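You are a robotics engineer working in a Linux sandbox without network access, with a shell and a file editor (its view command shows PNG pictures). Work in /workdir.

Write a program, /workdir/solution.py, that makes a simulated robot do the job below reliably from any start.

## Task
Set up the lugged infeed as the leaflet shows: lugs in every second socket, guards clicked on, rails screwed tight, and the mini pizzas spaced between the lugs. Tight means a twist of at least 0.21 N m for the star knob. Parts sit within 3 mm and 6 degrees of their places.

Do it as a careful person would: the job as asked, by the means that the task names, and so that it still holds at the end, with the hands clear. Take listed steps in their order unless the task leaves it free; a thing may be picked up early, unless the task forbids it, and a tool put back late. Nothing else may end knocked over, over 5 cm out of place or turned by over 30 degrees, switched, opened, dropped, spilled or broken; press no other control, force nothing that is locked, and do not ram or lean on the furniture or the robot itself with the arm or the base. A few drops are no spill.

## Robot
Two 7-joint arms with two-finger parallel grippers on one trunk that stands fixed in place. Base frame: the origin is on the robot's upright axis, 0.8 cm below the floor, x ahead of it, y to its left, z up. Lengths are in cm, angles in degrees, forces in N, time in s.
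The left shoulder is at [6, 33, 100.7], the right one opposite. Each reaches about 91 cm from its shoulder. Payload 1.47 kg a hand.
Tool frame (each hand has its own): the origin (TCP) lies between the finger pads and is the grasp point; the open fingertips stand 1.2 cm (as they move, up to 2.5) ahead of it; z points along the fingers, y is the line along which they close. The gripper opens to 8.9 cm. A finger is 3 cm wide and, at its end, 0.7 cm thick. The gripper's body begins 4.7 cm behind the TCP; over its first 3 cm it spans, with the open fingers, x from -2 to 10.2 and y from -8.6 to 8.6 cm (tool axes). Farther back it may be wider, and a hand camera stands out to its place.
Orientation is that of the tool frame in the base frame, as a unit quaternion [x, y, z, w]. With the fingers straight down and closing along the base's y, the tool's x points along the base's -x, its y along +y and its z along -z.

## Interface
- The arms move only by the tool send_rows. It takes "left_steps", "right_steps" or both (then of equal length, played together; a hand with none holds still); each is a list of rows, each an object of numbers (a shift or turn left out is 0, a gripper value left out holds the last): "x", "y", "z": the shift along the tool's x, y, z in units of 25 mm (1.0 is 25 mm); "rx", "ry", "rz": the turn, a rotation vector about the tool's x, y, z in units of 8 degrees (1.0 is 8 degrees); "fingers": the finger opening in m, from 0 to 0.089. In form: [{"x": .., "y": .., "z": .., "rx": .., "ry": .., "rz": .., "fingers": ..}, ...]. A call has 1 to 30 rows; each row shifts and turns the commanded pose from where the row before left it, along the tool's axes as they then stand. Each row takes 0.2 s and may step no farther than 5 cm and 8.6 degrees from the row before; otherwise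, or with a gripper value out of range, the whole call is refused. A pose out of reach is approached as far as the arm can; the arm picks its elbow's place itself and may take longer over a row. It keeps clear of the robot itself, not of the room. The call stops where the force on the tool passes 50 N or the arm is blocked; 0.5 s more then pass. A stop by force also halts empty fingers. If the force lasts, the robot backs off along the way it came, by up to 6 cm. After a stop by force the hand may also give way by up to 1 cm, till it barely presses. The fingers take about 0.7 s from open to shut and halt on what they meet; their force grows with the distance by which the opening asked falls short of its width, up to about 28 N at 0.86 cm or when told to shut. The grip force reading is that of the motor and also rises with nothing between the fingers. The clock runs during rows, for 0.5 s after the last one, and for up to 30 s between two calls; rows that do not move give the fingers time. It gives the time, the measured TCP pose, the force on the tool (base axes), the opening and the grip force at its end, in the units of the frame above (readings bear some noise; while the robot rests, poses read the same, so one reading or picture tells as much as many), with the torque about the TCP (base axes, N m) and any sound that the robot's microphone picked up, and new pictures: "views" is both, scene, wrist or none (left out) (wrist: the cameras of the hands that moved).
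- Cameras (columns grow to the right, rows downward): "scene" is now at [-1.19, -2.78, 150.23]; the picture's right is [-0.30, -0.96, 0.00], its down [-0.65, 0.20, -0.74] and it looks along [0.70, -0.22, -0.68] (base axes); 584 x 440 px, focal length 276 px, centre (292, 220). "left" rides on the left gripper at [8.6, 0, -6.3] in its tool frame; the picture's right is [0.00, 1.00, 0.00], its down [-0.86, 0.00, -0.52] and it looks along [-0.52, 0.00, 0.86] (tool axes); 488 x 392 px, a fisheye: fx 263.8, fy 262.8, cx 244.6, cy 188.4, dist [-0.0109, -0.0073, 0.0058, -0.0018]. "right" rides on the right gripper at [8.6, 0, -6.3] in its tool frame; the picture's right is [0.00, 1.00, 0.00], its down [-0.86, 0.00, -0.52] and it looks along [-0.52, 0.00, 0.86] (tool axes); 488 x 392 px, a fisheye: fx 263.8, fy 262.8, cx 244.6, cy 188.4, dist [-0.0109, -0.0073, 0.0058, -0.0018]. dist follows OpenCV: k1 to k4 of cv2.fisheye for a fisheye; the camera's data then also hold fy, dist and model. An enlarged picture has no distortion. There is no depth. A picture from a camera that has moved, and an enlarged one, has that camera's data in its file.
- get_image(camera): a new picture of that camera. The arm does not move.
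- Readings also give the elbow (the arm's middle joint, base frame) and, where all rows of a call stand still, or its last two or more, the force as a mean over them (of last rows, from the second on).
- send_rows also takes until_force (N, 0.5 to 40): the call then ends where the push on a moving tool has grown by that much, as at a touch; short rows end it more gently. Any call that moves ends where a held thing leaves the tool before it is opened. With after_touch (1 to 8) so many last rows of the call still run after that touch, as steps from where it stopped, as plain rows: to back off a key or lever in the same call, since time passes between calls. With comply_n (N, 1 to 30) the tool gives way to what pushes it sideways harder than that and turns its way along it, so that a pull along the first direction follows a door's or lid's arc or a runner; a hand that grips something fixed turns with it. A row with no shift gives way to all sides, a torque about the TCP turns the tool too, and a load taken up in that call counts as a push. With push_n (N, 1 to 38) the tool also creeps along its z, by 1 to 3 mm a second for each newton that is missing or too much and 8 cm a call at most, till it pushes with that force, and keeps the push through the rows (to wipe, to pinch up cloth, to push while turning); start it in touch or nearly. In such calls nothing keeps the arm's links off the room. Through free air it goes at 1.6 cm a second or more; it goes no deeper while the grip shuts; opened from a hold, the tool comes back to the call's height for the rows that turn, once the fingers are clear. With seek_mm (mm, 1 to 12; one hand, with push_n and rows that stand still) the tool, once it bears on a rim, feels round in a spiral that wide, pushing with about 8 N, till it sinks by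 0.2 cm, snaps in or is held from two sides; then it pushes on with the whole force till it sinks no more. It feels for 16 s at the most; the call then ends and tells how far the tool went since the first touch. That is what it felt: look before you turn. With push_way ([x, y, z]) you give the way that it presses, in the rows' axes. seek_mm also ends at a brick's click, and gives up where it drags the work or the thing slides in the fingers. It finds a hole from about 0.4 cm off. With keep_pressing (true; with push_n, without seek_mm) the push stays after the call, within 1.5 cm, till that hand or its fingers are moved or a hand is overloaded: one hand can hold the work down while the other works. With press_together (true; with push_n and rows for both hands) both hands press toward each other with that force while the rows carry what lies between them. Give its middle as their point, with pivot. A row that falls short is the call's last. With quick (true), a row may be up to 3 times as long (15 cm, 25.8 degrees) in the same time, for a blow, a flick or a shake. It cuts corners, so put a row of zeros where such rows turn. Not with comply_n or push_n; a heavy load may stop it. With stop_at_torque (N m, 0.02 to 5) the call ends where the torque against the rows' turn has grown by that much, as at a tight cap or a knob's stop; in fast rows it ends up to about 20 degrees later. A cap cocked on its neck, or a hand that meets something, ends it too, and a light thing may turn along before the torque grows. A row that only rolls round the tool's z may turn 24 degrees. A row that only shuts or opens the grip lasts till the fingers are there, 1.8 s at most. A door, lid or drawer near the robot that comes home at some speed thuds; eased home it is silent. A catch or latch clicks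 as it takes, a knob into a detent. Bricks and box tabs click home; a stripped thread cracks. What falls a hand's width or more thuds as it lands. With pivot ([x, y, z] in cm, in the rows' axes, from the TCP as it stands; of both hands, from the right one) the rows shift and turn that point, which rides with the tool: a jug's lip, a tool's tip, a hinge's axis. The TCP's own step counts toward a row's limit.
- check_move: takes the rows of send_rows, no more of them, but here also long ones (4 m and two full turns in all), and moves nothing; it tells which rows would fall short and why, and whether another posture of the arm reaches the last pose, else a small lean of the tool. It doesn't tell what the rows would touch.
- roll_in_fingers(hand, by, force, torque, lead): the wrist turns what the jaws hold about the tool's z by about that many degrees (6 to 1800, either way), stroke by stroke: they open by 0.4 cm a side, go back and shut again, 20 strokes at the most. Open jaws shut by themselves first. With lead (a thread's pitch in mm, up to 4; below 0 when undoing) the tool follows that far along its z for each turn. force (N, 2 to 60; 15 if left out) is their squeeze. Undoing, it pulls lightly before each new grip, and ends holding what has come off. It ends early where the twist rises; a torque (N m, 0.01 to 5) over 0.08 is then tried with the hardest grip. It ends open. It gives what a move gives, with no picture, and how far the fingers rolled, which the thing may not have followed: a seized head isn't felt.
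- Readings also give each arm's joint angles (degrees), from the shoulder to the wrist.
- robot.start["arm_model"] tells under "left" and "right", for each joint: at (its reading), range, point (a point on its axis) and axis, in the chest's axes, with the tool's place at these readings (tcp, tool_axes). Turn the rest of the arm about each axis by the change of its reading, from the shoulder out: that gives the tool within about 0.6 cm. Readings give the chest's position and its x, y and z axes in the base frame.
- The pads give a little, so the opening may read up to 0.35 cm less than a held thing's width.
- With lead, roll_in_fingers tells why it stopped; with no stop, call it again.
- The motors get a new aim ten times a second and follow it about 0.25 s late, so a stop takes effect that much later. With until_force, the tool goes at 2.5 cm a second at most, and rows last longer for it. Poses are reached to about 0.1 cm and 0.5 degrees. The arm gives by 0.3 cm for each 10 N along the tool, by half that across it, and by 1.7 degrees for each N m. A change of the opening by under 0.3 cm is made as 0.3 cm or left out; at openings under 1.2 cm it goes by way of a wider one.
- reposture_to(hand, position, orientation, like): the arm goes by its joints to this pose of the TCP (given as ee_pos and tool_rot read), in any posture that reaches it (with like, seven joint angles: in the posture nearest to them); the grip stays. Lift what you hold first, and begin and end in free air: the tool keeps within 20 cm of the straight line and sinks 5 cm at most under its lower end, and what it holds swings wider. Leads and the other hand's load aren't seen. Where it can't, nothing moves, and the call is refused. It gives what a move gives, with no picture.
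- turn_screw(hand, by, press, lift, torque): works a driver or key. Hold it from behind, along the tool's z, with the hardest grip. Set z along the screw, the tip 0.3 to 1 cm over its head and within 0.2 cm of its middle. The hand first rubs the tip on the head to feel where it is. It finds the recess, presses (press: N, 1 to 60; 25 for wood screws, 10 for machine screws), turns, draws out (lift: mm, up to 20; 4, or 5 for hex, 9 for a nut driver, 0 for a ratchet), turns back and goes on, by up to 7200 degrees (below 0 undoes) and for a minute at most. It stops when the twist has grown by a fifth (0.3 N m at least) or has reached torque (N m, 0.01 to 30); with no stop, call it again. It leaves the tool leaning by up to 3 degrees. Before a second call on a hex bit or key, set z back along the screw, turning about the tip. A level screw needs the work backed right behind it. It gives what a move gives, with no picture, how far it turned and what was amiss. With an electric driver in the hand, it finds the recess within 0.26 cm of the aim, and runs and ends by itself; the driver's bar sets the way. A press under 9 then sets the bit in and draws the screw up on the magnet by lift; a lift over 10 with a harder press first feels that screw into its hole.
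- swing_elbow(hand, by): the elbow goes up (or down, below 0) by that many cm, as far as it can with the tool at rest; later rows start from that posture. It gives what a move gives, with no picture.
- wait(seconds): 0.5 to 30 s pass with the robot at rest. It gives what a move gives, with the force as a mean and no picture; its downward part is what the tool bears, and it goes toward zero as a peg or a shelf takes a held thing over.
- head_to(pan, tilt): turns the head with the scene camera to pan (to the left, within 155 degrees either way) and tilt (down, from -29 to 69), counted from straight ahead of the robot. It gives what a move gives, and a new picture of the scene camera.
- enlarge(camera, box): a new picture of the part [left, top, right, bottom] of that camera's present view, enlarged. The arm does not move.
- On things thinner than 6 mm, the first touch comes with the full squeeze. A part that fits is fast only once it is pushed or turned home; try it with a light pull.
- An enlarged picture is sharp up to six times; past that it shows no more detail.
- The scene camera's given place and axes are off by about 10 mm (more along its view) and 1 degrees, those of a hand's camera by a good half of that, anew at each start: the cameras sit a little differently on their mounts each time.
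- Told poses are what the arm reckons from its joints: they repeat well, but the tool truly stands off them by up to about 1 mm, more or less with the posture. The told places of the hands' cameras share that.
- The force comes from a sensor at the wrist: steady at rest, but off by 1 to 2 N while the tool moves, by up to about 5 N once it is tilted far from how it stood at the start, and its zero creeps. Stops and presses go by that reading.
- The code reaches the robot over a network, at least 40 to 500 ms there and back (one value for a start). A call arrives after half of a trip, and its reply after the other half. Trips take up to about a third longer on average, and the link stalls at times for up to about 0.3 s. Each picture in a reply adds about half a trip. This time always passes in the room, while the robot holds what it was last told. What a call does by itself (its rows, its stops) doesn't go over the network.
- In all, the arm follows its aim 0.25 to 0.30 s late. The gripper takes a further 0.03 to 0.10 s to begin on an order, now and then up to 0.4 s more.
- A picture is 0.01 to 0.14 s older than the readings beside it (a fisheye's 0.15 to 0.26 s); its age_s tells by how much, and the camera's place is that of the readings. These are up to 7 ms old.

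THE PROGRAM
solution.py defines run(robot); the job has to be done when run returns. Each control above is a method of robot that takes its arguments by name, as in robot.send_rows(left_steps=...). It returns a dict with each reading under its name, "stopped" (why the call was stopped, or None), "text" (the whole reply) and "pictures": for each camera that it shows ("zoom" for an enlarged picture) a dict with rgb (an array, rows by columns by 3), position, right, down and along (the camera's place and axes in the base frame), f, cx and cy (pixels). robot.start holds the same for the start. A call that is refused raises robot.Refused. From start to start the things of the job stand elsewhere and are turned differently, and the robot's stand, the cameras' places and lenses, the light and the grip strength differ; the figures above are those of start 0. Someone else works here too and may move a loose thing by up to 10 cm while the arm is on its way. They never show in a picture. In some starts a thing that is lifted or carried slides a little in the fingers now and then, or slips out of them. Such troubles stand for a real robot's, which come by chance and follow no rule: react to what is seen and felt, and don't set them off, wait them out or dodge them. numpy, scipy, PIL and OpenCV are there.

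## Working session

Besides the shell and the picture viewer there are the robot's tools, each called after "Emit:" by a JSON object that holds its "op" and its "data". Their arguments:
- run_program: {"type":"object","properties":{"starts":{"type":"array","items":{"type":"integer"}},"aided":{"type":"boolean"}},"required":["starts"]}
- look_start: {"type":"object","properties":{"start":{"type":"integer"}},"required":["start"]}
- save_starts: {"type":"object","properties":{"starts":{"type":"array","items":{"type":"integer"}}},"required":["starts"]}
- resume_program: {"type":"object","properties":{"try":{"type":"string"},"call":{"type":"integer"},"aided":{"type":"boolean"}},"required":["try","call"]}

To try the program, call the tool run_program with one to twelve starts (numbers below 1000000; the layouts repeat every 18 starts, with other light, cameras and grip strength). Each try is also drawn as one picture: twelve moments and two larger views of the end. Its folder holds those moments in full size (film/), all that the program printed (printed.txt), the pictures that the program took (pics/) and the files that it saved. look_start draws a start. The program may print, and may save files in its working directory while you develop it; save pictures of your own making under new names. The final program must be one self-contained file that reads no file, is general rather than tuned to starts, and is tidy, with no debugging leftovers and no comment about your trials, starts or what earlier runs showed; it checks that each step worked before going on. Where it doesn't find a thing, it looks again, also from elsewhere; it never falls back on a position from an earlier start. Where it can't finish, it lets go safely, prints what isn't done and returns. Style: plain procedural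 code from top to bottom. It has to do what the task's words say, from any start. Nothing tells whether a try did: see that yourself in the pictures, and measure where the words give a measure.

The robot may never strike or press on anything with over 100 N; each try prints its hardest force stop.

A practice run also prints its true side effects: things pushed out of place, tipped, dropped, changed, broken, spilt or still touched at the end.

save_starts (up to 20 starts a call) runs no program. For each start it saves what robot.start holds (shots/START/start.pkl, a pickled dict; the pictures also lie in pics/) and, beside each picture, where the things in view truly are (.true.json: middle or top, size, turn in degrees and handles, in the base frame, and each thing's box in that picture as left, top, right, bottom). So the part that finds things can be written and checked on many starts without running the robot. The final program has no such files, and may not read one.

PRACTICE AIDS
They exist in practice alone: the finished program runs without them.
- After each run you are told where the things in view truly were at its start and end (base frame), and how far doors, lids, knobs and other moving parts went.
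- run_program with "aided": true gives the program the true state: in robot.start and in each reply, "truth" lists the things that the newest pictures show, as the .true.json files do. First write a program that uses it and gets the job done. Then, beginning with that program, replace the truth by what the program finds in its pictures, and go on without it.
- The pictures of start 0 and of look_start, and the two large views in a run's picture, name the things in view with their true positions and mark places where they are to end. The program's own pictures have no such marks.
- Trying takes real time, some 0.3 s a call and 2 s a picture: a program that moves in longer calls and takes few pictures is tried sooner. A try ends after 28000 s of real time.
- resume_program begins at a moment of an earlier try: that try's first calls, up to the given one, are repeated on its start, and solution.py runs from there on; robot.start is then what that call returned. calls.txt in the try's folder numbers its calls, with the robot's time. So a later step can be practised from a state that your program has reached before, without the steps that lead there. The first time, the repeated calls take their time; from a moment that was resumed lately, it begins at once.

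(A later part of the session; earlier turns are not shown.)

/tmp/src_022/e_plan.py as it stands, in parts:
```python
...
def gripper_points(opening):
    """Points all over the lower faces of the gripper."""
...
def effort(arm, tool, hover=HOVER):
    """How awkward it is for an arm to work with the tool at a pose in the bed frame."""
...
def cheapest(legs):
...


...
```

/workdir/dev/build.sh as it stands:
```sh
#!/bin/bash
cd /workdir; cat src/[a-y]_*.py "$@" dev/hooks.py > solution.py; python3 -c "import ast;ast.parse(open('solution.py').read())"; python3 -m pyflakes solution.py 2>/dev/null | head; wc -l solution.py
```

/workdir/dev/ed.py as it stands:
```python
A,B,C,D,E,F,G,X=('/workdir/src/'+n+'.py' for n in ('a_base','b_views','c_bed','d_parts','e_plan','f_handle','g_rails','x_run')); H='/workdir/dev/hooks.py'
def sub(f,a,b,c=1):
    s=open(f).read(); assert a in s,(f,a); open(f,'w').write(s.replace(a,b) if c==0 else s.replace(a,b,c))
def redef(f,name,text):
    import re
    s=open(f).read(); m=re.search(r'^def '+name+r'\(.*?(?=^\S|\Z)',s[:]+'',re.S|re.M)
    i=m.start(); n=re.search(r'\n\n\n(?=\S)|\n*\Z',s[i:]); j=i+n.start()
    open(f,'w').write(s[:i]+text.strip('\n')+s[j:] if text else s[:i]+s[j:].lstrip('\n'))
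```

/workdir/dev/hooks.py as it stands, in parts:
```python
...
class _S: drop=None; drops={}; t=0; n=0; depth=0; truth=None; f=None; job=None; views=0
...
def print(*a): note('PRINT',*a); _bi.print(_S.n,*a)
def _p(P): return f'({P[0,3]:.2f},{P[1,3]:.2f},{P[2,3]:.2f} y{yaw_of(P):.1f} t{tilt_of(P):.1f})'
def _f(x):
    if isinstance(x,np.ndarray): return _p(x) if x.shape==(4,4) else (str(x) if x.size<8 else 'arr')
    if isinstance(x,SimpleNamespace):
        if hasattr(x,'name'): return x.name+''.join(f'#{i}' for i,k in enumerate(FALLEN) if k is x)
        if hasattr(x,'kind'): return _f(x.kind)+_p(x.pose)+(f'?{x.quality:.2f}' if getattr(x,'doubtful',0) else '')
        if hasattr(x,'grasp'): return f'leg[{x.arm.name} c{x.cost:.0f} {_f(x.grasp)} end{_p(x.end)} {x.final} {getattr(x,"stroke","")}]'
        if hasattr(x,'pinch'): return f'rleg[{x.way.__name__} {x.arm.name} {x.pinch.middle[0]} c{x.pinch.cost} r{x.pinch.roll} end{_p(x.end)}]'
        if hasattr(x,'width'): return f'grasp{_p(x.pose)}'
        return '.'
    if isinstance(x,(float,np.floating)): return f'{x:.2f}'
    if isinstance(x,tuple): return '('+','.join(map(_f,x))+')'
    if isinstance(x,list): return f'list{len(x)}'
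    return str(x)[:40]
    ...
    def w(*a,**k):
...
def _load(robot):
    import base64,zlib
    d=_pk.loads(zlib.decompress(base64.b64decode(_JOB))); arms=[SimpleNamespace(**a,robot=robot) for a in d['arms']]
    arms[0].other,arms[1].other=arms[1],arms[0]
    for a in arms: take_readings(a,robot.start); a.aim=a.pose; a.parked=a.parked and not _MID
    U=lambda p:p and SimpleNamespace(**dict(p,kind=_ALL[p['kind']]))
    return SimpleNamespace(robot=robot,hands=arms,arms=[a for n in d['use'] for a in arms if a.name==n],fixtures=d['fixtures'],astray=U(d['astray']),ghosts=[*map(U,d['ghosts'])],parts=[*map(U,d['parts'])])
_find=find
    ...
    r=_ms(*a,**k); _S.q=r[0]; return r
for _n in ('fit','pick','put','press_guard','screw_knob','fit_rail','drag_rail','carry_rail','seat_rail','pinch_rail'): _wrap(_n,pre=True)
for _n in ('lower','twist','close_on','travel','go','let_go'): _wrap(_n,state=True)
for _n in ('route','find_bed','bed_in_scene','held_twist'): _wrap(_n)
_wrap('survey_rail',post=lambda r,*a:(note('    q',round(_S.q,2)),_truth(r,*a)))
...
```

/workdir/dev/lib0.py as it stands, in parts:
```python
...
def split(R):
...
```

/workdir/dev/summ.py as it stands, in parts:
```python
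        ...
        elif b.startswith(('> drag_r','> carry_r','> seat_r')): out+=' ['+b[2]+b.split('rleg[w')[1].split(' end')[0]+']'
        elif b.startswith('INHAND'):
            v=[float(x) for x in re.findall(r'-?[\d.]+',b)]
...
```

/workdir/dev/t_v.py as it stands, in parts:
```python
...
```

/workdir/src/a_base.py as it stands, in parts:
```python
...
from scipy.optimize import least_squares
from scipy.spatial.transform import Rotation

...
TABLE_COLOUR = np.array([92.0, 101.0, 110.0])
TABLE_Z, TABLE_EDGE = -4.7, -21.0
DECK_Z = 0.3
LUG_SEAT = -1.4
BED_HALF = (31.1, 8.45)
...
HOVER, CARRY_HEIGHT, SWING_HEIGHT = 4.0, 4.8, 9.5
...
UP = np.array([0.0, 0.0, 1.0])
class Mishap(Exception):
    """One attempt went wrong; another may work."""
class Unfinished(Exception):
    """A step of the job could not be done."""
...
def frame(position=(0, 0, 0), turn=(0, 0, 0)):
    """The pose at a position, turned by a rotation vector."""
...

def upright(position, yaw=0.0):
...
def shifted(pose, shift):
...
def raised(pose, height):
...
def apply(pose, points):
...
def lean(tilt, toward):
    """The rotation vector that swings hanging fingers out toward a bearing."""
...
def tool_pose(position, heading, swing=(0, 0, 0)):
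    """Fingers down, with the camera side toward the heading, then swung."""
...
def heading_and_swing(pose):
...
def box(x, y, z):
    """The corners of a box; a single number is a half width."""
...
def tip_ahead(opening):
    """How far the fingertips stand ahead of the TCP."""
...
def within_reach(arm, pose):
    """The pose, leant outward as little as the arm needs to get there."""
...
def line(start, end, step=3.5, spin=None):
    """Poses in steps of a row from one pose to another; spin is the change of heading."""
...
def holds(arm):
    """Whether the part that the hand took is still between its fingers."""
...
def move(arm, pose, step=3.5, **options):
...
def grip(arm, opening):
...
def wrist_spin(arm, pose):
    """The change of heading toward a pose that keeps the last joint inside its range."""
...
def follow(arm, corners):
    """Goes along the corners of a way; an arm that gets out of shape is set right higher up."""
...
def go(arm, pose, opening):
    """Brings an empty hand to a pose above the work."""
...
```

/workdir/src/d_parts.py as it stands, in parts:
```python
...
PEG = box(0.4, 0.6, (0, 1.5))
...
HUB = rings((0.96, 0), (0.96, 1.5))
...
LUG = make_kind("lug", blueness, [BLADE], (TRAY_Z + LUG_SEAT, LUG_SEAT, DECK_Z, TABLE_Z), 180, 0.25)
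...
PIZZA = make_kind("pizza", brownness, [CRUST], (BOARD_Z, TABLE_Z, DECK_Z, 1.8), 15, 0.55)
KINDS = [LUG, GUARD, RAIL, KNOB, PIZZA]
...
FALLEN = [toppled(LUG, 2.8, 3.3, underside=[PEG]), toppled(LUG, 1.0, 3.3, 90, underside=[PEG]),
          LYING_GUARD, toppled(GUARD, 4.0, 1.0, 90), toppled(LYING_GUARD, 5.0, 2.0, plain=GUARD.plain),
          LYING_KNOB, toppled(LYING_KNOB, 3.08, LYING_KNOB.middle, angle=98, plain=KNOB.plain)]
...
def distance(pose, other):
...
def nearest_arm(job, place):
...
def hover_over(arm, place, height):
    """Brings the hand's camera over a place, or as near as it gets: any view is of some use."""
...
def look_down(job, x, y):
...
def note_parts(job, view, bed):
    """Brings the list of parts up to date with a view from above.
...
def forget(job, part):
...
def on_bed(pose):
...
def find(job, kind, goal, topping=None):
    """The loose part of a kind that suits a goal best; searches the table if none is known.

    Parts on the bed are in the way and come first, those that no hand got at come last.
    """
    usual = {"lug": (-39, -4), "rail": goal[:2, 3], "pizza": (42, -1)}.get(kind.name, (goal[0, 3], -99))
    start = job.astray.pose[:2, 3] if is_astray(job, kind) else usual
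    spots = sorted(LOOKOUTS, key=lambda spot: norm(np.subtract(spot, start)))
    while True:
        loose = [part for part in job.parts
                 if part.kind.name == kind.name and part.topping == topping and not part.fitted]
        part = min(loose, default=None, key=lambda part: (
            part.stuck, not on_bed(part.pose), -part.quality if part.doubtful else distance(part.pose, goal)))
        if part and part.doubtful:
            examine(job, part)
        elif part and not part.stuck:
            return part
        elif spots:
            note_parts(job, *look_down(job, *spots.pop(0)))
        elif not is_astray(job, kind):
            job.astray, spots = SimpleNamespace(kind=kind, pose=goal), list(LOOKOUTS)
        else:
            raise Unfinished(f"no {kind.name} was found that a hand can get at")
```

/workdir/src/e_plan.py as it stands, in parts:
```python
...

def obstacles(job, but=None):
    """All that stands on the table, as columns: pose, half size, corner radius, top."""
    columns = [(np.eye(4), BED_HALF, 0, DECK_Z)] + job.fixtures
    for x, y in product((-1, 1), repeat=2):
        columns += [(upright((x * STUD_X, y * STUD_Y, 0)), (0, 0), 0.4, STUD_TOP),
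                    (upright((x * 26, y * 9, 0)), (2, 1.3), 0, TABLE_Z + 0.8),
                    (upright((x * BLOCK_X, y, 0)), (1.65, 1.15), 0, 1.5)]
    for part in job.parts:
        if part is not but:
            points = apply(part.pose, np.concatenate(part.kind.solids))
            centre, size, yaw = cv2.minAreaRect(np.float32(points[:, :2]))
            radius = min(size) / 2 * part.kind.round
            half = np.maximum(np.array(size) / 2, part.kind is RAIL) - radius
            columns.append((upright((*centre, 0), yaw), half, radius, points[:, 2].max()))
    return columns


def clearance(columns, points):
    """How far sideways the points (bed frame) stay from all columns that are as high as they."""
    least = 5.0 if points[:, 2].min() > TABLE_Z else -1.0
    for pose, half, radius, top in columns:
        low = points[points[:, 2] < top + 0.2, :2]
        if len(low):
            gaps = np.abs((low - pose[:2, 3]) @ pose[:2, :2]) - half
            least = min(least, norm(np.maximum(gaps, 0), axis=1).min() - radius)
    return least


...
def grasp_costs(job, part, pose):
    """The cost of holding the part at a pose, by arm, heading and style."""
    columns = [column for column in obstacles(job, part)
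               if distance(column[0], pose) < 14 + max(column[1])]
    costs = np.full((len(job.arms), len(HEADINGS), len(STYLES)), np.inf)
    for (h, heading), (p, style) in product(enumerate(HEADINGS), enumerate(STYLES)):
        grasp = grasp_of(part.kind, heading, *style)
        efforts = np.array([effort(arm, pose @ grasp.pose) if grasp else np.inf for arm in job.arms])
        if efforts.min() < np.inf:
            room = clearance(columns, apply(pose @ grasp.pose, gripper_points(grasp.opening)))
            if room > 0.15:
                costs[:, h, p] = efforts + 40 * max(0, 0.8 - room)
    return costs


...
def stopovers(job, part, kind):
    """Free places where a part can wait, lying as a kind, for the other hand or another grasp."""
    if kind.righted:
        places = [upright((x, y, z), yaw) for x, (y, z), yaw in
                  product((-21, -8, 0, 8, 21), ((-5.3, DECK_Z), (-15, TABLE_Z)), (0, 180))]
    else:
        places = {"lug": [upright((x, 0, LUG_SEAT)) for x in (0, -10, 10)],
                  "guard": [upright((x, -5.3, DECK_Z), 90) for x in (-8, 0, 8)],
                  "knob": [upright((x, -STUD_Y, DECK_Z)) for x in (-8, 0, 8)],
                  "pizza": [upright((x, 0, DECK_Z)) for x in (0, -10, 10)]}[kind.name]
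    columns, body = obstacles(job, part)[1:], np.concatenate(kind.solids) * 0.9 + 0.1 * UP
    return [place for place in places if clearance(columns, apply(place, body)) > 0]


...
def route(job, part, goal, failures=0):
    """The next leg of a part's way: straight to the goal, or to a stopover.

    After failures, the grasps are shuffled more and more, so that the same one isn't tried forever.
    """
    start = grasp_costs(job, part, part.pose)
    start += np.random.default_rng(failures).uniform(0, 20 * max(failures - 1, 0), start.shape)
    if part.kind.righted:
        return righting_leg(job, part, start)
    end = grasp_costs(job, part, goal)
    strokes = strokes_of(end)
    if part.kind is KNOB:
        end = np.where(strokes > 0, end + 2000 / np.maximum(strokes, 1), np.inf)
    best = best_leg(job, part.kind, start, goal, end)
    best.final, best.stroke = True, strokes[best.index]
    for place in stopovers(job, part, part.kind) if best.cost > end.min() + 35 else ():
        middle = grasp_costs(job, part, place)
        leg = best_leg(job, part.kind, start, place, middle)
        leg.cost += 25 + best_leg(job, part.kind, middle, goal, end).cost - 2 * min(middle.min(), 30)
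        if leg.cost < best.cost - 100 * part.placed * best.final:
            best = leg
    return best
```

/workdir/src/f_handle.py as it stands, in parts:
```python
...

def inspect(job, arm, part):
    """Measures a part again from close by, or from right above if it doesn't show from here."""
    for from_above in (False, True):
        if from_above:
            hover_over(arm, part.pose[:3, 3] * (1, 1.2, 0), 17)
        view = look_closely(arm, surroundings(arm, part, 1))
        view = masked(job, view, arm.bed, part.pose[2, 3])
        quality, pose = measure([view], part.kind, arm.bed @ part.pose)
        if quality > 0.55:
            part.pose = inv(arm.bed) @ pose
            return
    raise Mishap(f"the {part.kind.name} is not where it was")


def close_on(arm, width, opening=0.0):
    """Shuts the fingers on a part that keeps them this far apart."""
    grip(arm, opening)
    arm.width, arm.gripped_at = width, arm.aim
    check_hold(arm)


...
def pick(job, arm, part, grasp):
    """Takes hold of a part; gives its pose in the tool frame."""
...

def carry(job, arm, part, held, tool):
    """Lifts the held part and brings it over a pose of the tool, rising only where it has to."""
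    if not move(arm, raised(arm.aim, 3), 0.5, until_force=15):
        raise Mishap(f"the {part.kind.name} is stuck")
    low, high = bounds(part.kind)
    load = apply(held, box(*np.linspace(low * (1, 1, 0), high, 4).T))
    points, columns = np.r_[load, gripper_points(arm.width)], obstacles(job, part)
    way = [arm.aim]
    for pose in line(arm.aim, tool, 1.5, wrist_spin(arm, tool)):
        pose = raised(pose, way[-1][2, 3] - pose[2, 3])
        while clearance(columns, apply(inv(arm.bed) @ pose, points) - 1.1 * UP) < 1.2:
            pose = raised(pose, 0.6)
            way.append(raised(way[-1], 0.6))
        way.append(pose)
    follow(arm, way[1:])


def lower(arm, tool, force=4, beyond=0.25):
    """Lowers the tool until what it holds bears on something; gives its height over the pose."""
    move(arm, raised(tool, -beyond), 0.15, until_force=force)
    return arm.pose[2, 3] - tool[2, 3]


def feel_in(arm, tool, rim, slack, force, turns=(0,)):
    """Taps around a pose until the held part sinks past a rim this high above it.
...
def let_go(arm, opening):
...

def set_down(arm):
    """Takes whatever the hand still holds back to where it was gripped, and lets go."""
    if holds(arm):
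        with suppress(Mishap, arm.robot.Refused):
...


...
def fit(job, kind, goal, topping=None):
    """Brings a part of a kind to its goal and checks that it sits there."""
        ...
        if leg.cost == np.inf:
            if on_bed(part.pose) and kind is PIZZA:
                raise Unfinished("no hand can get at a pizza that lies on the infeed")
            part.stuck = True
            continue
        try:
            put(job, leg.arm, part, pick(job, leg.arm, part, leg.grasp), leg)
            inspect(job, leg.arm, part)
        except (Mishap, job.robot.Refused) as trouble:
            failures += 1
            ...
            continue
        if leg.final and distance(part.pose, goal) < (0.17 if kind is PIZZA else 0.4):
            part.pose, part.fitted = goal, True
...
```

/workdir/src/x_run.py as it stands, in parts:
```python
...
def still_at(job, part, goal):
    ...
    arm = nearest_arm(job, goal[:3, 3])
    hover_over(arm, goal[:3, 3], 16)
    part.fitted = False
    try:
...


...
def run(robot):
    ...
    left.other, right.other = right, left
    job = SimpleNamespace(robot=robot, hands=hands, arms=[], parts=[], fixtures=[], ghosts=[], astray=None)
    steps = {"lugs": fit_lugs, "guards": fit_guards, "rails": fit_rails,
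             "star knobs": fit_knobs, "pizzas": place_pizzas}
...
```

```bash
cd /workdir && python3 dev/summ.py 023_start6 023_start2 | grep "pizza" | cut -c1-400;  dev/L 023_start6 1205 1233 200 | tail -14; for s in 11 13; do python3 dev/summ.py 023_start$s | tail -2 | cut -c1-500; grep "PRINT Trying" -A14 runs/023_start$s/log.txt | grep -v " go \|travel" | sed 's/  */ /g' | cut -c1-220; done
```

```text
1156 fit . pizza -20,0: [r16] 0.01
1175 fit . pizza -10,0: [r4] <1182 the held thing left the tool; the commanded p> <1184 the held thing left the tool; the commanded p> 0.00 q0.59
1197 fit . pizza 0,0: [r0] -0.02 q0.6 [r0] -0.03 q0.67 [r0] <1229 PRINT Stopped, since no hand can get at a piz>
1044 fit . pizza -20,0: [r0] 0.00 [l0] <1076 the held thing left the tool; the commanded p> <1077 the part is not in the fingers.> L E0.93 [l0] 0.02
1113 fit . pizza -10,0: [r12] 0.04
1134 fit . pizza 0,0: [r4] 0.05
1154 fit . pizza 10,0: [r8] -0.00
1171 fit . pizza 20,0: [r0] 0.02 <1218 PRINT The infeed is set up.>
1220 1930 close_on right 4.65 4.65 -> None at(-0.11,0.05,2.83 y90.3 t179.9) F[ 0.69 -0.15 0. ] T[-0.01 0.13 0.05] w4.72 g3.3 J[16 52 10 66 -9 63 22]
1220 1930 pick -> (0.03,0.00,2.53 y60.0 t179.9) 
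1220 1930 > put . right pizza(-0.01,0.08,0.30 y30.3 t0.0) (0.03,0.00,2.53 y60.0 t179.9) leg[right c47 grasp(0.00,0.00,2.50 y60.0 t180.0) end(0.00,0.00,0.30 y30.0 t0.0) True 0] 
1223 1934 carried (-0.04,0.07,5.06 y30.3 t0.0)
1226 1939 lower right (68.66,-7.29,80.92 y4.2 t180.0) 3 0.10 -> -0.03 at(-0.09,0.00,2.80 y90.3 t179.8) F[ 0.94 -0.87 0.5 ] T[0.02 0.15 0.05] w4.67 g2.5 J[17 52 10 66 -8 62 22]
1228 1942 let_go right 5.90 -> None at(-0.05,-0.07,6.61 y90.1 t179.9) F[ 0.5 -0.04 -1.9 ] T[-0. 0.12 0.04] w5.89 g0.0 J[17 50 10 64 -8 67 22]
1229 1942 inspect . right pizza(0.00,0.00,0.30 y30.3 t0.0) -> None 
1229 1942 q 0.67
1229 1942 now pizza(-0.11,0.22,0.30 y30.3 t0.0)
1229 1942 true [-0.08 0.11 1.21] 33.8 0
1229 1942 route . pizza(-0.11,0.22,0.30 y30.3 t0.0) (0.00,0.00,0.30 y0.0 t0.0) 0 -> leg[right cinf grasp(0.00,0.00,2.50 y0.0 t180.0) end(0.00,0.00,0.30 y0.0 t0.0) True 0] 
1229 1942 PRINT Stopped, since no hand can get at a pizza that lies on the infeed. Not done: pizzas.
1231 1946 let_go right 7.09 -> None at(-0.04,-0.06,10.65 y90.1 t179.9) F[ 0.79 -0.16 -1.5 ] T[0.01 0.16 0.05] w7.07 g0.0 J[17 48 10 61 -8 72 22]
1233 1950 END cpu 50
225 fit . lug -25,0: [l0] <234 the held thing left the tool; the commanded p> <235 the part is not in the fingers.> L E0.89 [r0] L L E0.23 L L E0.19 E0.34 L L L L L L E0.31 L L E0.34 L L L L <352 PRINT Stopped, since no lug was found that a >
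 356    632  END cpu 157
 235 386 PRINT Trying again, since the part is not in the fingers.
 237 388 let_go left 2.30 -> None at(-30.14,-2.55,12.25 y90.1 t179.7) F[-0.13 0.39 -0.1 ] T[-0.06 -0.01 -0.02] w2.28 g0.1 J[16 35 1 80 -1 66 13]
 241 392 look_down . -30.11 -2.53 -> (.,(66.50,-15.43,78.01 y-94.5 t0.0)) 
 241 392 note_parts . . (66.50,-15.43,78.01 y-94.5 t0.0) -> None 
 241 392 parts knob(-36.06,-15.15,-4.70 y119.8 t0.0) knob(-9.94,-13.06,-4.70 y119.3 t0.0) knob(3.39,-13.12,-4.70 y111.4 t0.0) knob(27.30,-15.81,-4.70 y121.4 t0.0) pizza(48.44,-11.23,-3.90 y-0.0 t0.0) pizza(40.58,-12.08,-
 250 402 best_posture list3 (66.50,-15.43,78.01 y-94.5 t0.0) lug#1(-33.76,0.34,-4.70 y-81.6 t0.0)?0.55 -> (0.89,(71.35,18.01,74.43 y-2.5 t52.9),lug#0) 
 250 402 examine . lug#1(-33.76,0.34,-4.70 y-81.6 t0.0)?0.55 -> None 
251 fit . lug -25,0: [none] L E0.89 [none] L E0.50 L L L L L L L L L L L L L E0.53 L L <334 PRINT Stopped, since no lug was found that a >
 338    666  END cpu 128
 145 255 PRINT Trying again, since the part is not in the fingers.
 147 258 let_go left 2.30 -> None at(-31.45,-4.77,12.34 y90.1 t163.9) F[-0.67 -0.35 -0.7 ] T[ 0.06 -0.11 -0.05] w2.27 g0.0 J[ 6 24 1 101 -1 39 3]
 151 263 look_down . -31.45 -3.36 -> (.,(71.23,-5.60,78.18 y-94.6 t0.0)) 
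 151 263 note_parts . . (71.23,-5.60,78.18 y-94.6 t0.0) -> None 
 151 263 parts guard(-13.86,-11.31,-4.70 y-5.8 t0.0) knob(-29.29,-14.84,-4.70 y84.7 t0.0) knob(-0.56,-14.36,-4.70 y143.6 t0.0) knob(31.33,-13.07,-4.70 y119.5 t0.0) knob(25.79,-14.51,-4.70 y72.5 t0.0) pizza(52.39,-10.73,-
 160 276 best_posture list3 (71.23,-5.60,78.18 y-94.6 t0.0) lug(-32.61,-3.54,-4.10 y-179.9 t0.0)?1.00 -> (0.94,(70.26,27.11,73.48 y85.7 t0.5),lug) 
 160 276 examine . lug(-32.61,-3.54,-4.10 y-179.9 t0.0)?1.00 -> None 
```

```bash
cd /workdir && python3 dev/t_v.py 023_start11 241 244 247 && cp dev/o.png /tmp/a.png && python3 dev/t_v.py 023_start13 151 154 157 && cp dev/o.png /tmp/b.png && python3 dev/t_v.py 023_start6 1197 1214 1229 && python3 -c "
import cv2,numpy as np
I=[cv2.imread(f) for f in ('/tmp/a.png','/tmp/b.png','dev/o.png')]; W=max(i.shape[1] for i in I)
cv2.imwrite('dev/o.png',np.vstack([np.pad(i,((0,0),(0,W-i.shape[1]),(0,0))) for i in I]))"
```

```text
(no output)
```

View /workdir/dev/o.png

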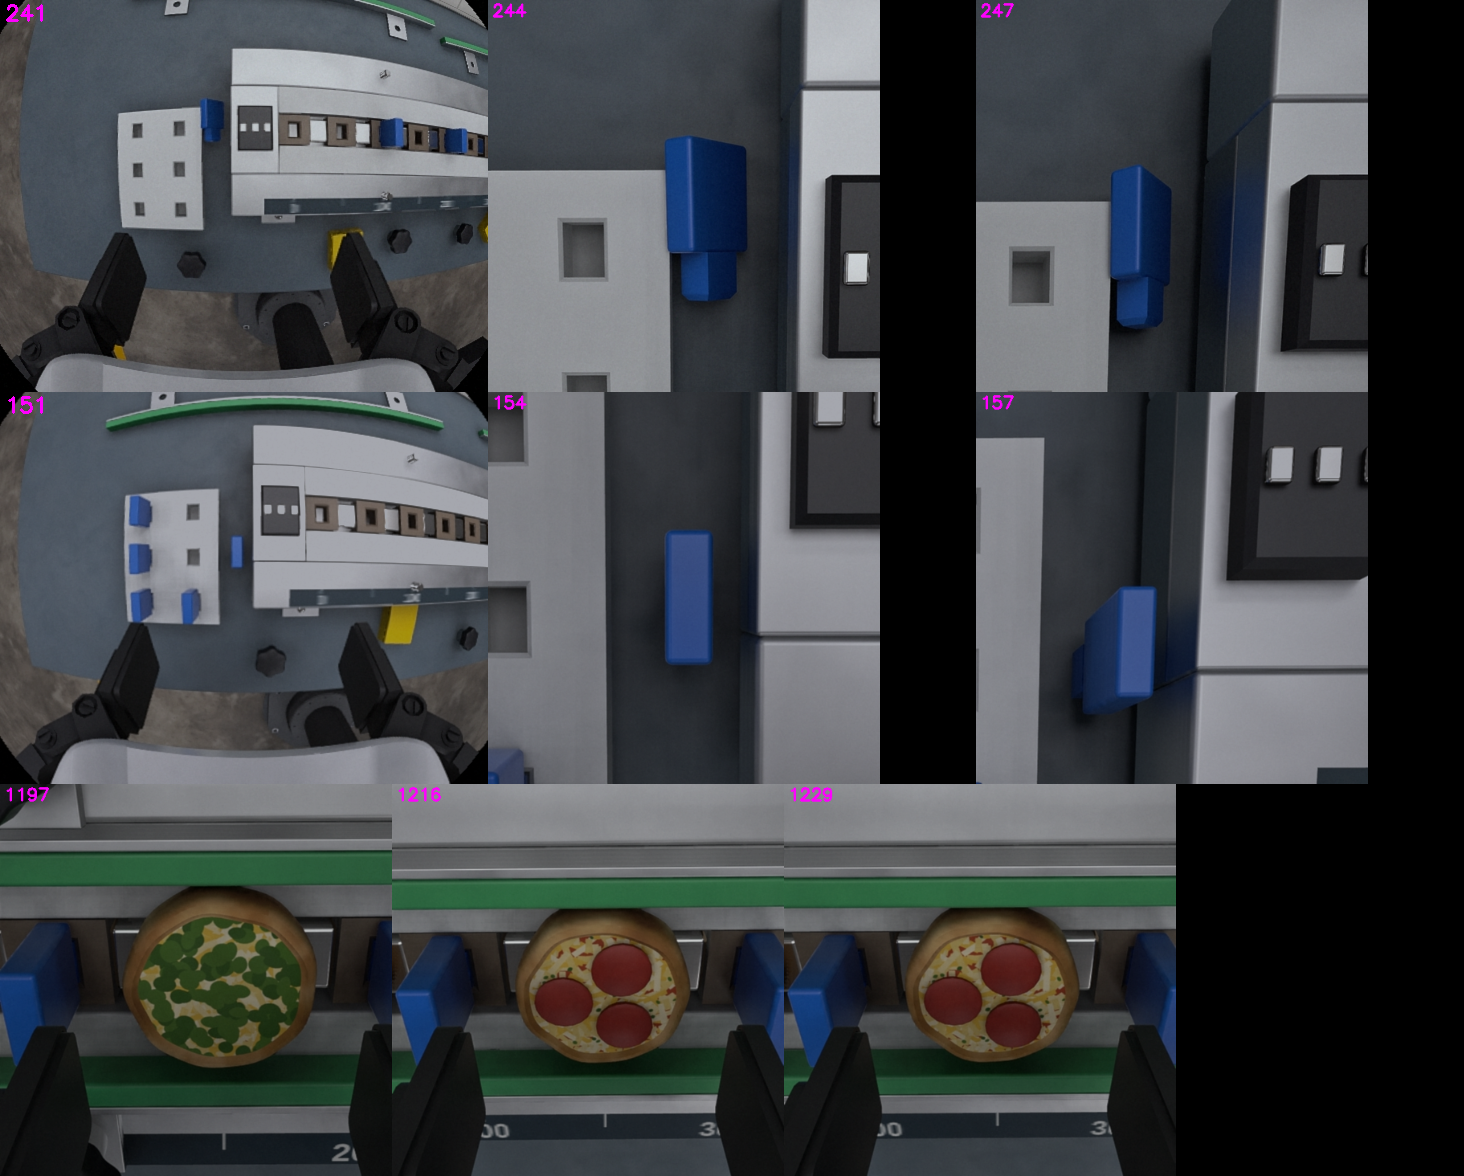

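```bash
cd /workdir && cat > /tmp/e.py <<'E'
exec(open('/workdir/dev/ed.py').read())
sub(A,'TABLE_Z, TABLE_EDGE = -4.7, -21.0','TABLE_Z, TABLE_EDGE, FRONT_Y = -4.7, -21.0, -14.0')
redef(F,'carry','''
def carry(job, arm, part, held, tool):
    """Lifts the held part and brings it over a pose of the tool, rising only where it has to.

    A pizza goes along the open table in front of the infeed rather than over the lugs.
    """
    if not move(arm, raised(arm.aim, 3), 0.5, until_force=15):
        raise Mishap(f"the {part.kind.name} is stuck")
    corners = [tool]
    if part.kind is PIZZA and not on_bed(part.pose):
        corners[:0] = [shifted(tool, apply(arm.bed, (x, FRONT_Y, 0)) - tool[:3, 3])
                       for x in (part.pose[0, 3], (inv(arm.bed) @ tool)[0, 3])]
    poses = line(arm.aim, corners[0], 2, wrist_spin(arm, corners[0]))
    poses += [pose for a, b in zip(corners, corners[1:]) for pose in line(a, b, 2)]
    points = np.r_[apply(held, bulk(part.kind)), gripper_points(arm.width)]
    columns = obstacles(job, part) + [(np.eye(4), np.add(BED_HALF, (4, 0)), 0, 1.5)]
    way = [arm.aim]
    for pose in poses:
        pose, rise = raised(pose, way[-1][2, 3] - pose[2, 3]), 0
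        while clearance(columns, apply(inv(arm.bed) @ pose, points) + (rise - 1.1) * UP) < 1.2:
            rise += 0.3
        way += line(way[-1], raised(way[-1], rise), 1.2) * (rise > 0) + [raised(pose, rise)]
    follow(arm, way[1:])
''')
sub(E,'''def obstacles(job, but=None):''','''def bulk(kind):
    """Points all through a part."""
    solids = kind.solids + {"lug": [PEG], "knob": [HUB]}.get(kind.name, []) * (not kind.righted)
    corners = np.concatenate(solids)
    grid = box(*np.linspace(corners.min(0) + 0.05, corners.max(0) - 0.05, 9).T)
    return grid[np.any([Delaunay(solid).find_simplex(grid) >= 0 for solid in solids], axis=0)]


def obstacles(job, but=None):''')
sub(A,'from scipy.spatial.transform','from scipy.spatial import Delaunay\nfrom scipy.spatial.transform')
sub(E,'''    columns = [column for column in obstacles(job, part)
               if distance(column[0], pose) < 14 + max(column[1])]
    costs =''','''    columns = obstacles_near(job, part, pose)
    costs =''')
sub(E,'''def clearance(columns, points):''','''def obstacles_near(job, part, pose):
    return [column for column in obstacles(job, part)
            if distance(column[0], pose) < 14 + max(column[1])]


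def clearance(columns, points):''')
sub(E,'(-15, TABLE_Z)','(FRONT_Y, TABLE_Z)')
sub(E,'[upright((x, 0, DECK_Z)) for x in (0, -10, 10)]}','[upright((x, FRONT_Y, TABLE_Z)) for x in (0, -10, 10)]}')
open(E,'a').write('''

def any_grasp(job, part):
    """An arm and a grasp, out of many random ones, that get a good piece of a part between the pads."""
    columns, points = obstacles_near(job, part, part.pose), apply(part.pose, bulk(part.kind))
    options = []
    for heading, tilt, toward, ahead, depth in job.random.uniform(
            (0, 0, 0, -2.2, -2), (360, 35, 360, 2.2, 1.2), (12000, 5)):
        tips = tool_pose(points.mean(0), heading, lean(tilt, toward)) @ frame((ahead, 0, depth))
        x, y, z = apply(inv(tips), points).T
        between = y[(np.abs(x) < 1.5) & (z < 0)]
        askew = np.degrees(np.arccos(np.abs(tips[:3, 1] @ part.pose[:3, :3]).max()))
        if len(between) > 0.12 * len(points) and askew < 35:
            opening = round(np.ptp(between) + 0.9, 1)
            tool = tips @ frame((0, between.min() + np.ptp(between) / 2, -tip_ahead(opening - 1)))
            room = clearance(columns, apply(tool, gripper_points(opening)))
            cost = askew + 0.3 * tilt - 40 * len(between) / len(points) - 100 * min(room, 0.4)
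            grasp = SimpleNamespace(pose=inv(part.pose) @ tool, width=None, opening=opening)
            options += [SimpleNamespace(arm=arm, grasp=grasp, cost=cost + effort(arm, tool))
                        for arm in job.arms if room > 0]
    return cheapest(options)
''')
sub(F,'''    """Shuts the fingers on a part that keeps them this far apart."""
    grip(arm, opening)
    arm.width, arm.gripped_at = width, arm.aim''','''    """Shuts the fingers on a part that keeps them this far apart, where that is known."""
    grip(arm, opening)
    arm.width, arm.gripped_at = width or max(arm.opening, 1.2), arm.aim''')
sub(F,'''        carry(job, arm, part, held, tool)
        arm.sounds''','''        if kind is not PIZZA or distance(part.pose, end) > 0.6:
            carry(job, arm, part, held, tool)
        arm.sounds''')
sub(F,'''def set_down(arm):''','''def dislodge(job, arm, part, grasp):
    """Pinches a part that lies awkwardly and lays it, anyhow, on the open table."""
    columns = obstacles(job, part)
    place = max(box(np.arange(-30, 31), (FRONT_Y,), (TABLE_Z + 0.1,)), key=lambda spot: (
        clearance(columns, spot[None]) - norm(apply(arm.bed, spot) - arm.shoulder) / 50))
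    held = pick(job, arm, part, grasp)
    lowest = apply(part.pose, bulk(part.kind))[:, 2].min()
    shift = place - (*part.pose[:2, 3], lowest)
    tool = shifted(arm.aim, arm.bed[:3, :3] @ shift)
    carry(job, arm, part, held, tool)
    lower(arm, within_reach(arm, tool), 3, 1.5)
    let_go(arm, arm.opening + 1.5)
    part.pose = shifted(part.pose, shift)


def slide_pizza(arm, pizza):
    """Draws a pizza to the middle between two lugs, with the shut fingertips lightly on its top."""
    top = apply(pizza.pose, (0, 0, 1.7))
    start, end = (within_reach(arm, arm.bed @ tool_pose(place, 90)) @ frame((0, 0, -tip_ahead(0)))
                  for place in (top, (np.clip(round(top[0], -1), -20, 20), 0, top[2])))
    go(arm, raised(start, HOVER), 0)
    move(arm, raised(start, -0.6), 0.1, until_force=2)
    move(arm, raised(end, arm.aim[2, 3] - end[2, 3]), 0.15, push_n=2.5, until_force=4)
    move(arm, raised(arm.aim, HOVER), 1)


def set_down(arm):''')
redef(F,'recover','''
def look_again(job, part):
    """Forgets how a part lay, and looks for it where it was last known to be."""
    forget(job, part)
    job.astray = part
    job.ghosts = [ghost for ghost in job.ghosts if distance(ghost.pose, part.pose) > 8]
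    note_parts(job, *look_down(job, *part.pose[:2, 3]))


def recover(job, arm, part, trouble):
    """Frees the hand after a mishap and looks for the part."""
    print(f"Trying again, since {trouble}.")
    if arm.width is not None and not holds(arm):
        part.pose = inv(arm.bed) @ arm.pose @ inv(arm.gripped_at) @ arm.bed @ part.pose
    set_down(arm)
    look_again(job, part)


def free(job, part):
    """Moves a part that no usual grasp gets at."""
    arm = nearest_arm(job, part.pose[:3, 3])
    try:
        if part.kind is PIZZA and on_bed(part.pose):
            slide_pizza(arm, part)
        elif part.kind is not PIZZA and (way := any_grasp(job, part)).cost < np.inf:
            arm = way.arm
            dislodge(job, arm, part, way.grasp)
        look_again(job, part)
    except (Mishap, job.robot.Refused) as trouble:
        recover(job, arm, part, trouble)
''')
sub(F,'''            if on_bed(part.pose) and kind is PIZZA:
                raise Unfinished("no hand can get at a pizza that lies on the infeed")
            part.stuck = True
''','''            if part.stuck or on_bed(part.pose):
                free(job, part)
            part.stuck = True
''')
sub(F,'''            inspect(job, leg.arm, part)
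        except''','''            inspect(job, leg.arm, part, kind is PIZZA and leg.final)
        except''')
sub(F,'def inspect(job, arm, part):','def inspect(job, arm, part, from_above=False):')
sub(F,'''    for from_above in (False, True):
        if from_above:''','''    for moving in (from_above, True):
        if moving:''')
sub(F,'(0.17 if kind is PIZZA','(0.2 if kind is PIZZA')
sub(D,'        elif part and not part.stuck:','        elif part:')
sub(D,'f"no {kind.name} was found that a hand can get at"','f"a {kind.name} was not found"')
sub(X,'''    hover_over(arm, goal[:3, 3], 16)
''','')
sub(X,'inspect(job, arm, part)','inspect(job, arm, part, from_above=True)')
sub(X,'''    job = SimpleNamespace(robot=robot, hands=hands, arms=[], parts=[], fixtures=[], ghosts=[], astray=None)''','''    job = SimpleNamespace(robot=robot, hands=hands, arms=[], parts=[], fixtures=[], ghosts=[],
                          astray=None, random=np.random.default_rng(0))''')
sub(E,'np.random.default_rng(failures).uniform','job.random.uniform')
sub(H,"return SimpleNamespace(robot=robot,","return SimpleNamespace(random=np.random.default_rng(0),robot=robot,")
sub(H,"'seat_rail','pinch_rail')","'seat_rail','pinch_rail','free','dislodge','slide_pizza')")
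sub(H,"""end{_p(x.end)} {x.final} {getattr(x,"stroke","")}]'""","""end{_p(x.end)} {x.final} {getattr(x,"stroke","")}]' if hasattr(x,'end') else f'any[{x.arm.name} c{x.cost:.0f} {_f(x.grasp)} w{x.grasp.opening}]'""")
sub(H,"('route','find_bed',","('route','any_grasp','find_bed',")
sub('/workdir/dev/summ.py',"        elif b.startswith('INHAND'):","        elif b.startswith(('> free','> dislodge','> slide_p')): out+=' '+b.split()[1].upper()+(b[8:] if 'free' in b else '')\n        elif b.startswith('INHAND'):")
E
python3 /tmp/e.py && dev/build.sh && cat dev/resume.sh && ls runs/023_start11/job* runs/023_start13/job* | tr '\n' ' ' | sed 's/runs.023_start//g'; cat > dev/t_any.py <<'E'
exec(open('/workdir/dev/env.py').read())
_ALL=KINDS+FALLEN
def load(run,n):
    d=pickle.load(open(f'/workdir/runs/{run}/job{n}.pkl','rb')); arms=[SimpleNamespace(**a) for a in d['arms']]
    U=lambda p:p and SimpleNamespace(**dict(p,kind=_ALL[p['kind']]))
    return SimpleNamespace(random=np.random.default_rng(0),hands=arms,arms=[a for n in d['use'] for a in arms if a.name==n],fixtures=d['fixtures'],astray=U(d['astray']),ghosts=[*map(U,d['ghosts'])],parts=[*map(U,d['parts'])])
if __name__=='__main__':
    job=load(*sys.argv[1:3]); print([(f[0][:2,3],f[1]) for f in job.fixtures])
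    for p in job.parts:
        if p.stuck:
            for k in range(3):
                t=time.time(); w=any_grasp(job,p); print(p.pose[:3,3],w.cost,time.time()-t)
                if w.cost<np.inf: T=p.pose@w.grasp.pose; print('  ',apply(T,(0,0,2.4)),heading_and_swing(T),w.grasp.opening,clearance(obstacles(job,p),apply(T,gripper_points(w.grasp.opening))))
E
python3 dev/t_any.py 023_start11 250; python3 dev/t_any.py 023_start13 160
```

```text
1848 solution.py
#!/bin/bash
# resume.sh RUN PKL script [mid]
cd /workdir; python3 - <<P
import pickle,zlib,base64,numpy as np
d=pickle.load(open('runs/$1/$2.pkl','rb'))
open('/tmp/job.py','w').write('_MID=${4:-0}\n_JOB=%r\n'%base64.b64encode(zlib.compress(pickle.dumps(d))))
P
dev/build.sh /tmp/job.py $3
11/job116.pkl 11/job137.pkl 11/job156.pkl 11/job173.pkl 11/job192.pkl 11/job209.pkl 11/job225.pkl 11/job241.pkl 11/job250.pkl 11/job99.pkl 13/job114.pkl 13/job134.pkl 13/job151.pkl 13/job160.pkl 13/job178.pkl 13/job196.pkl 13/job219.pkl 13/job235.pkl 13/job251.pkl 13/job264.pkl 13/job96.pkl [(array([43.64, -3.63]), array([11.78,  8.07])), (array([-39.41,  -4.  ]), array([5.13, 7.16]))]
[-33.72   2.2   -3.58] -39.59412360069297 1.2565269470214844
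   [-33.65   2.03  -2.35] (np.float64(2.063764955480485), array([-2.29, -0.71,  0.  ])) 3.7 0.8481188842054017
[-33.72   2.2   -3.58] -42.18049830448488 1.1885271072387695
   [-33.82   2.02  -2.66] (np.float64(3.143550996014581), array([-2.49,  9.83,  0.  ])) 3.7 0.4097654359143945
[-33.72   2.2   -3.58] -41.162665994206804 1.2194304466247559
   [-33.12   2.03  -2.43] (np.float64(0.6681333906018617), array([-0.04, -0.02,  0.  ])) 3.7 0.38737813308771507
[(array([46.86, -3.54]), array([11.77,  8.09])), (array([-39.44,  -4.01]), array([5.16, 7.07]))]
[-32.54  -3.55  -4.7 ] -57.59307513976636 1.906825065612793
   [-33.5   -3.61  -2.26] (np.float64(0.9099715941784695), array([-2.08, -1.2 ,  0.  ])) 3.7 0.7751414668328103
[-32.54  -3.55  -4.7 ] -58.845870130309564 1.9317646026611328
   [-33.47  -3.55  -1.89] (np.float64(-179.67991736922582), array([ 0.54, -3.68,  0.  ])) 3.6 0.825788692481467
[-32.54  -3.55  -4.7 ] -57.08278070415736 1.951707363128662
   [-33.17  -3.54  -1.98] (np.float64(179.10958104613036), array([-0.06, -7.7 ,  0.  ])) 3.6 0.5435782331021102
```

```bash
cd /workdir && cat > /tmp/e.py <<'E'
exec(open('/workdir/dev/ed.py').read())
sub(E,'- 40 * len(between) / len(points) - 100 * min(room, 0.4)','- 80 * len(between) / len(points) - 100 * min(room, 0.3)')
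E
python3 /tmp/e.py; cat > /tmp/r.py <<'E'


def run(robot):
    job=_load(robot)
    fit(job, LUG, upright((-25, 0, LUG_SEAT)))
E
dev/resume.sh 023_start11 job250 /tmp/r.py
```

```text
1855 solution.py
```

Emit:
{"op": "resume_program", "data": {"try": "023_start11", "call": 250, "aided": true}}

```text
start 11: the program ran to its end; ended at 550 s after 81 calls; force stops 0; side effects: none; picture: runs/024_start11/film.png
truly, at the start (base frame, cm): pusher lug middle [61.3, 27.1, 76.1], turned -94.0 degrees; pusher lug middle [60.9, 22.1, 76.1], turned -94.0 degrees; pusher lug middle [65.8, 26.8, 76.1], turned -94.0 degrees; pusher lug middle [65.4, 21.8, 76.1], turned -94.0 degrees; pusher lug middle [70.3, 26.4, 76.1], turned -94.0 degrees; pusher lug middle [69.9, 21.4, 76.1], turned -94.0 degrees; guide rail middle [86.1, 6.6, 73.9], turned -97.0 degrees; guide rail middle [81.2, -38.9, 73.9], turned -89.0 degrees; pepperoni mini pizza middle [51.4, -55.0, 74.8], turned -89.0 degrees; spinach mini pizza middle [67.6, -62.6, 74.8], turned -39.0 degrees; pepperoni mini pizza middle [51.6, -63.0, 74.8], turned 11.0 degrees; spinach mini pizza middle [59.4, -54.8, 74.8], turned 61.0 degrees; pepperoni mini pizza middle [67.4, -54.6, 74.8], turned 111.0 degrees; sprocket guard middle [54.0, 3.1, 74.2], turned -89.0 degrees; sprocket guard middle [52.9, -26.7, 74.2], turned 40.0 degrees; star knob middle [54.3, 21.7, 74.5], turned 55.0 degrees
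truly, at the end (base frame, cm): pusher lug middle [68.5, 9.5, 78.8], turned -95.0 degrees; pusher lug middle [66.2, -20.4, 78.8], turned -94.0 degrees; pusher lug middle [67.7, -0.4, 78.8], turned -94.0 degrees; pusher lug middle [65.4, -30.4, 78.8], turned -94.0 degrees; pusher lug middle [67.0, -10.4, 78.8], turned -95.0 degrees; pusher lug middle [64.6, -40.4, 78.8], turned -94.0 degrees; guide rail middle [86.1, 6.6, 73.9], turned -97.0 degrees; guide rail middle [81.2, -38.9, 73.9], turned -89.0 degrees; pepperoni mini pizza middle [51.4, -55.0, 74.8], turned -89.0 degrees; spinach mini pizza middle [67.6, -62.6, 74.8], turned -39.0 degrees; pepperoni mini pizza middle [51.6, -63.0, 74.8], turned 11.0 degrees; spinach mini pizza middle [59.4, -54.8, 74.8], turned 61.0 degrees; pepperoni mini pizza middle [67.4, -54.6, 74.8], turned 111.0 degrees; sprocket guard middle [54.0, 3.1, 74.2], turned -89.0 degrees; sprocket guard middle [52.9, -26.7, 74.2], turned 40.0 degrees; star knob middle [54.3, 21.7, 74.5], turned 55.0 degrees
```

```bash
cd /workdir && python3 dev/summ.py 024_start11 | cut -c1-400; cat > dev/drops.py <<'E'


_DROPS={'lug':3,'guard':2,'rail':1,'knob':2,'pizza':2}
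_P=0.45
def _tolerant(fn):
    def w(job,*a):
        try: return fn(job,*a)
        except Unfinished as e:
            print('FAILED',e); job.parts=[p for p in job.parts if p.fitted or not (p.doubtful or p.stuck or p.kind.righted or on_bed(p.pose))]; job.astray=None
            if a[0] is PIZZA: raise
    return w
fit=_tolerant(fit)
E
dev/build.sh dev/drops.py
```

```text
== 024_start11
0 fit . lug -25,0: [r0] FREE lug#0(-33.72,2.20,-3.58 y92.0 t52.9) DISLODGE 0.44 L E0.89 [r0] -0.00 [r30] q0.79 -0.03 [l4] -0.01
  81    550  END cpu 20
1860 solution.py
```

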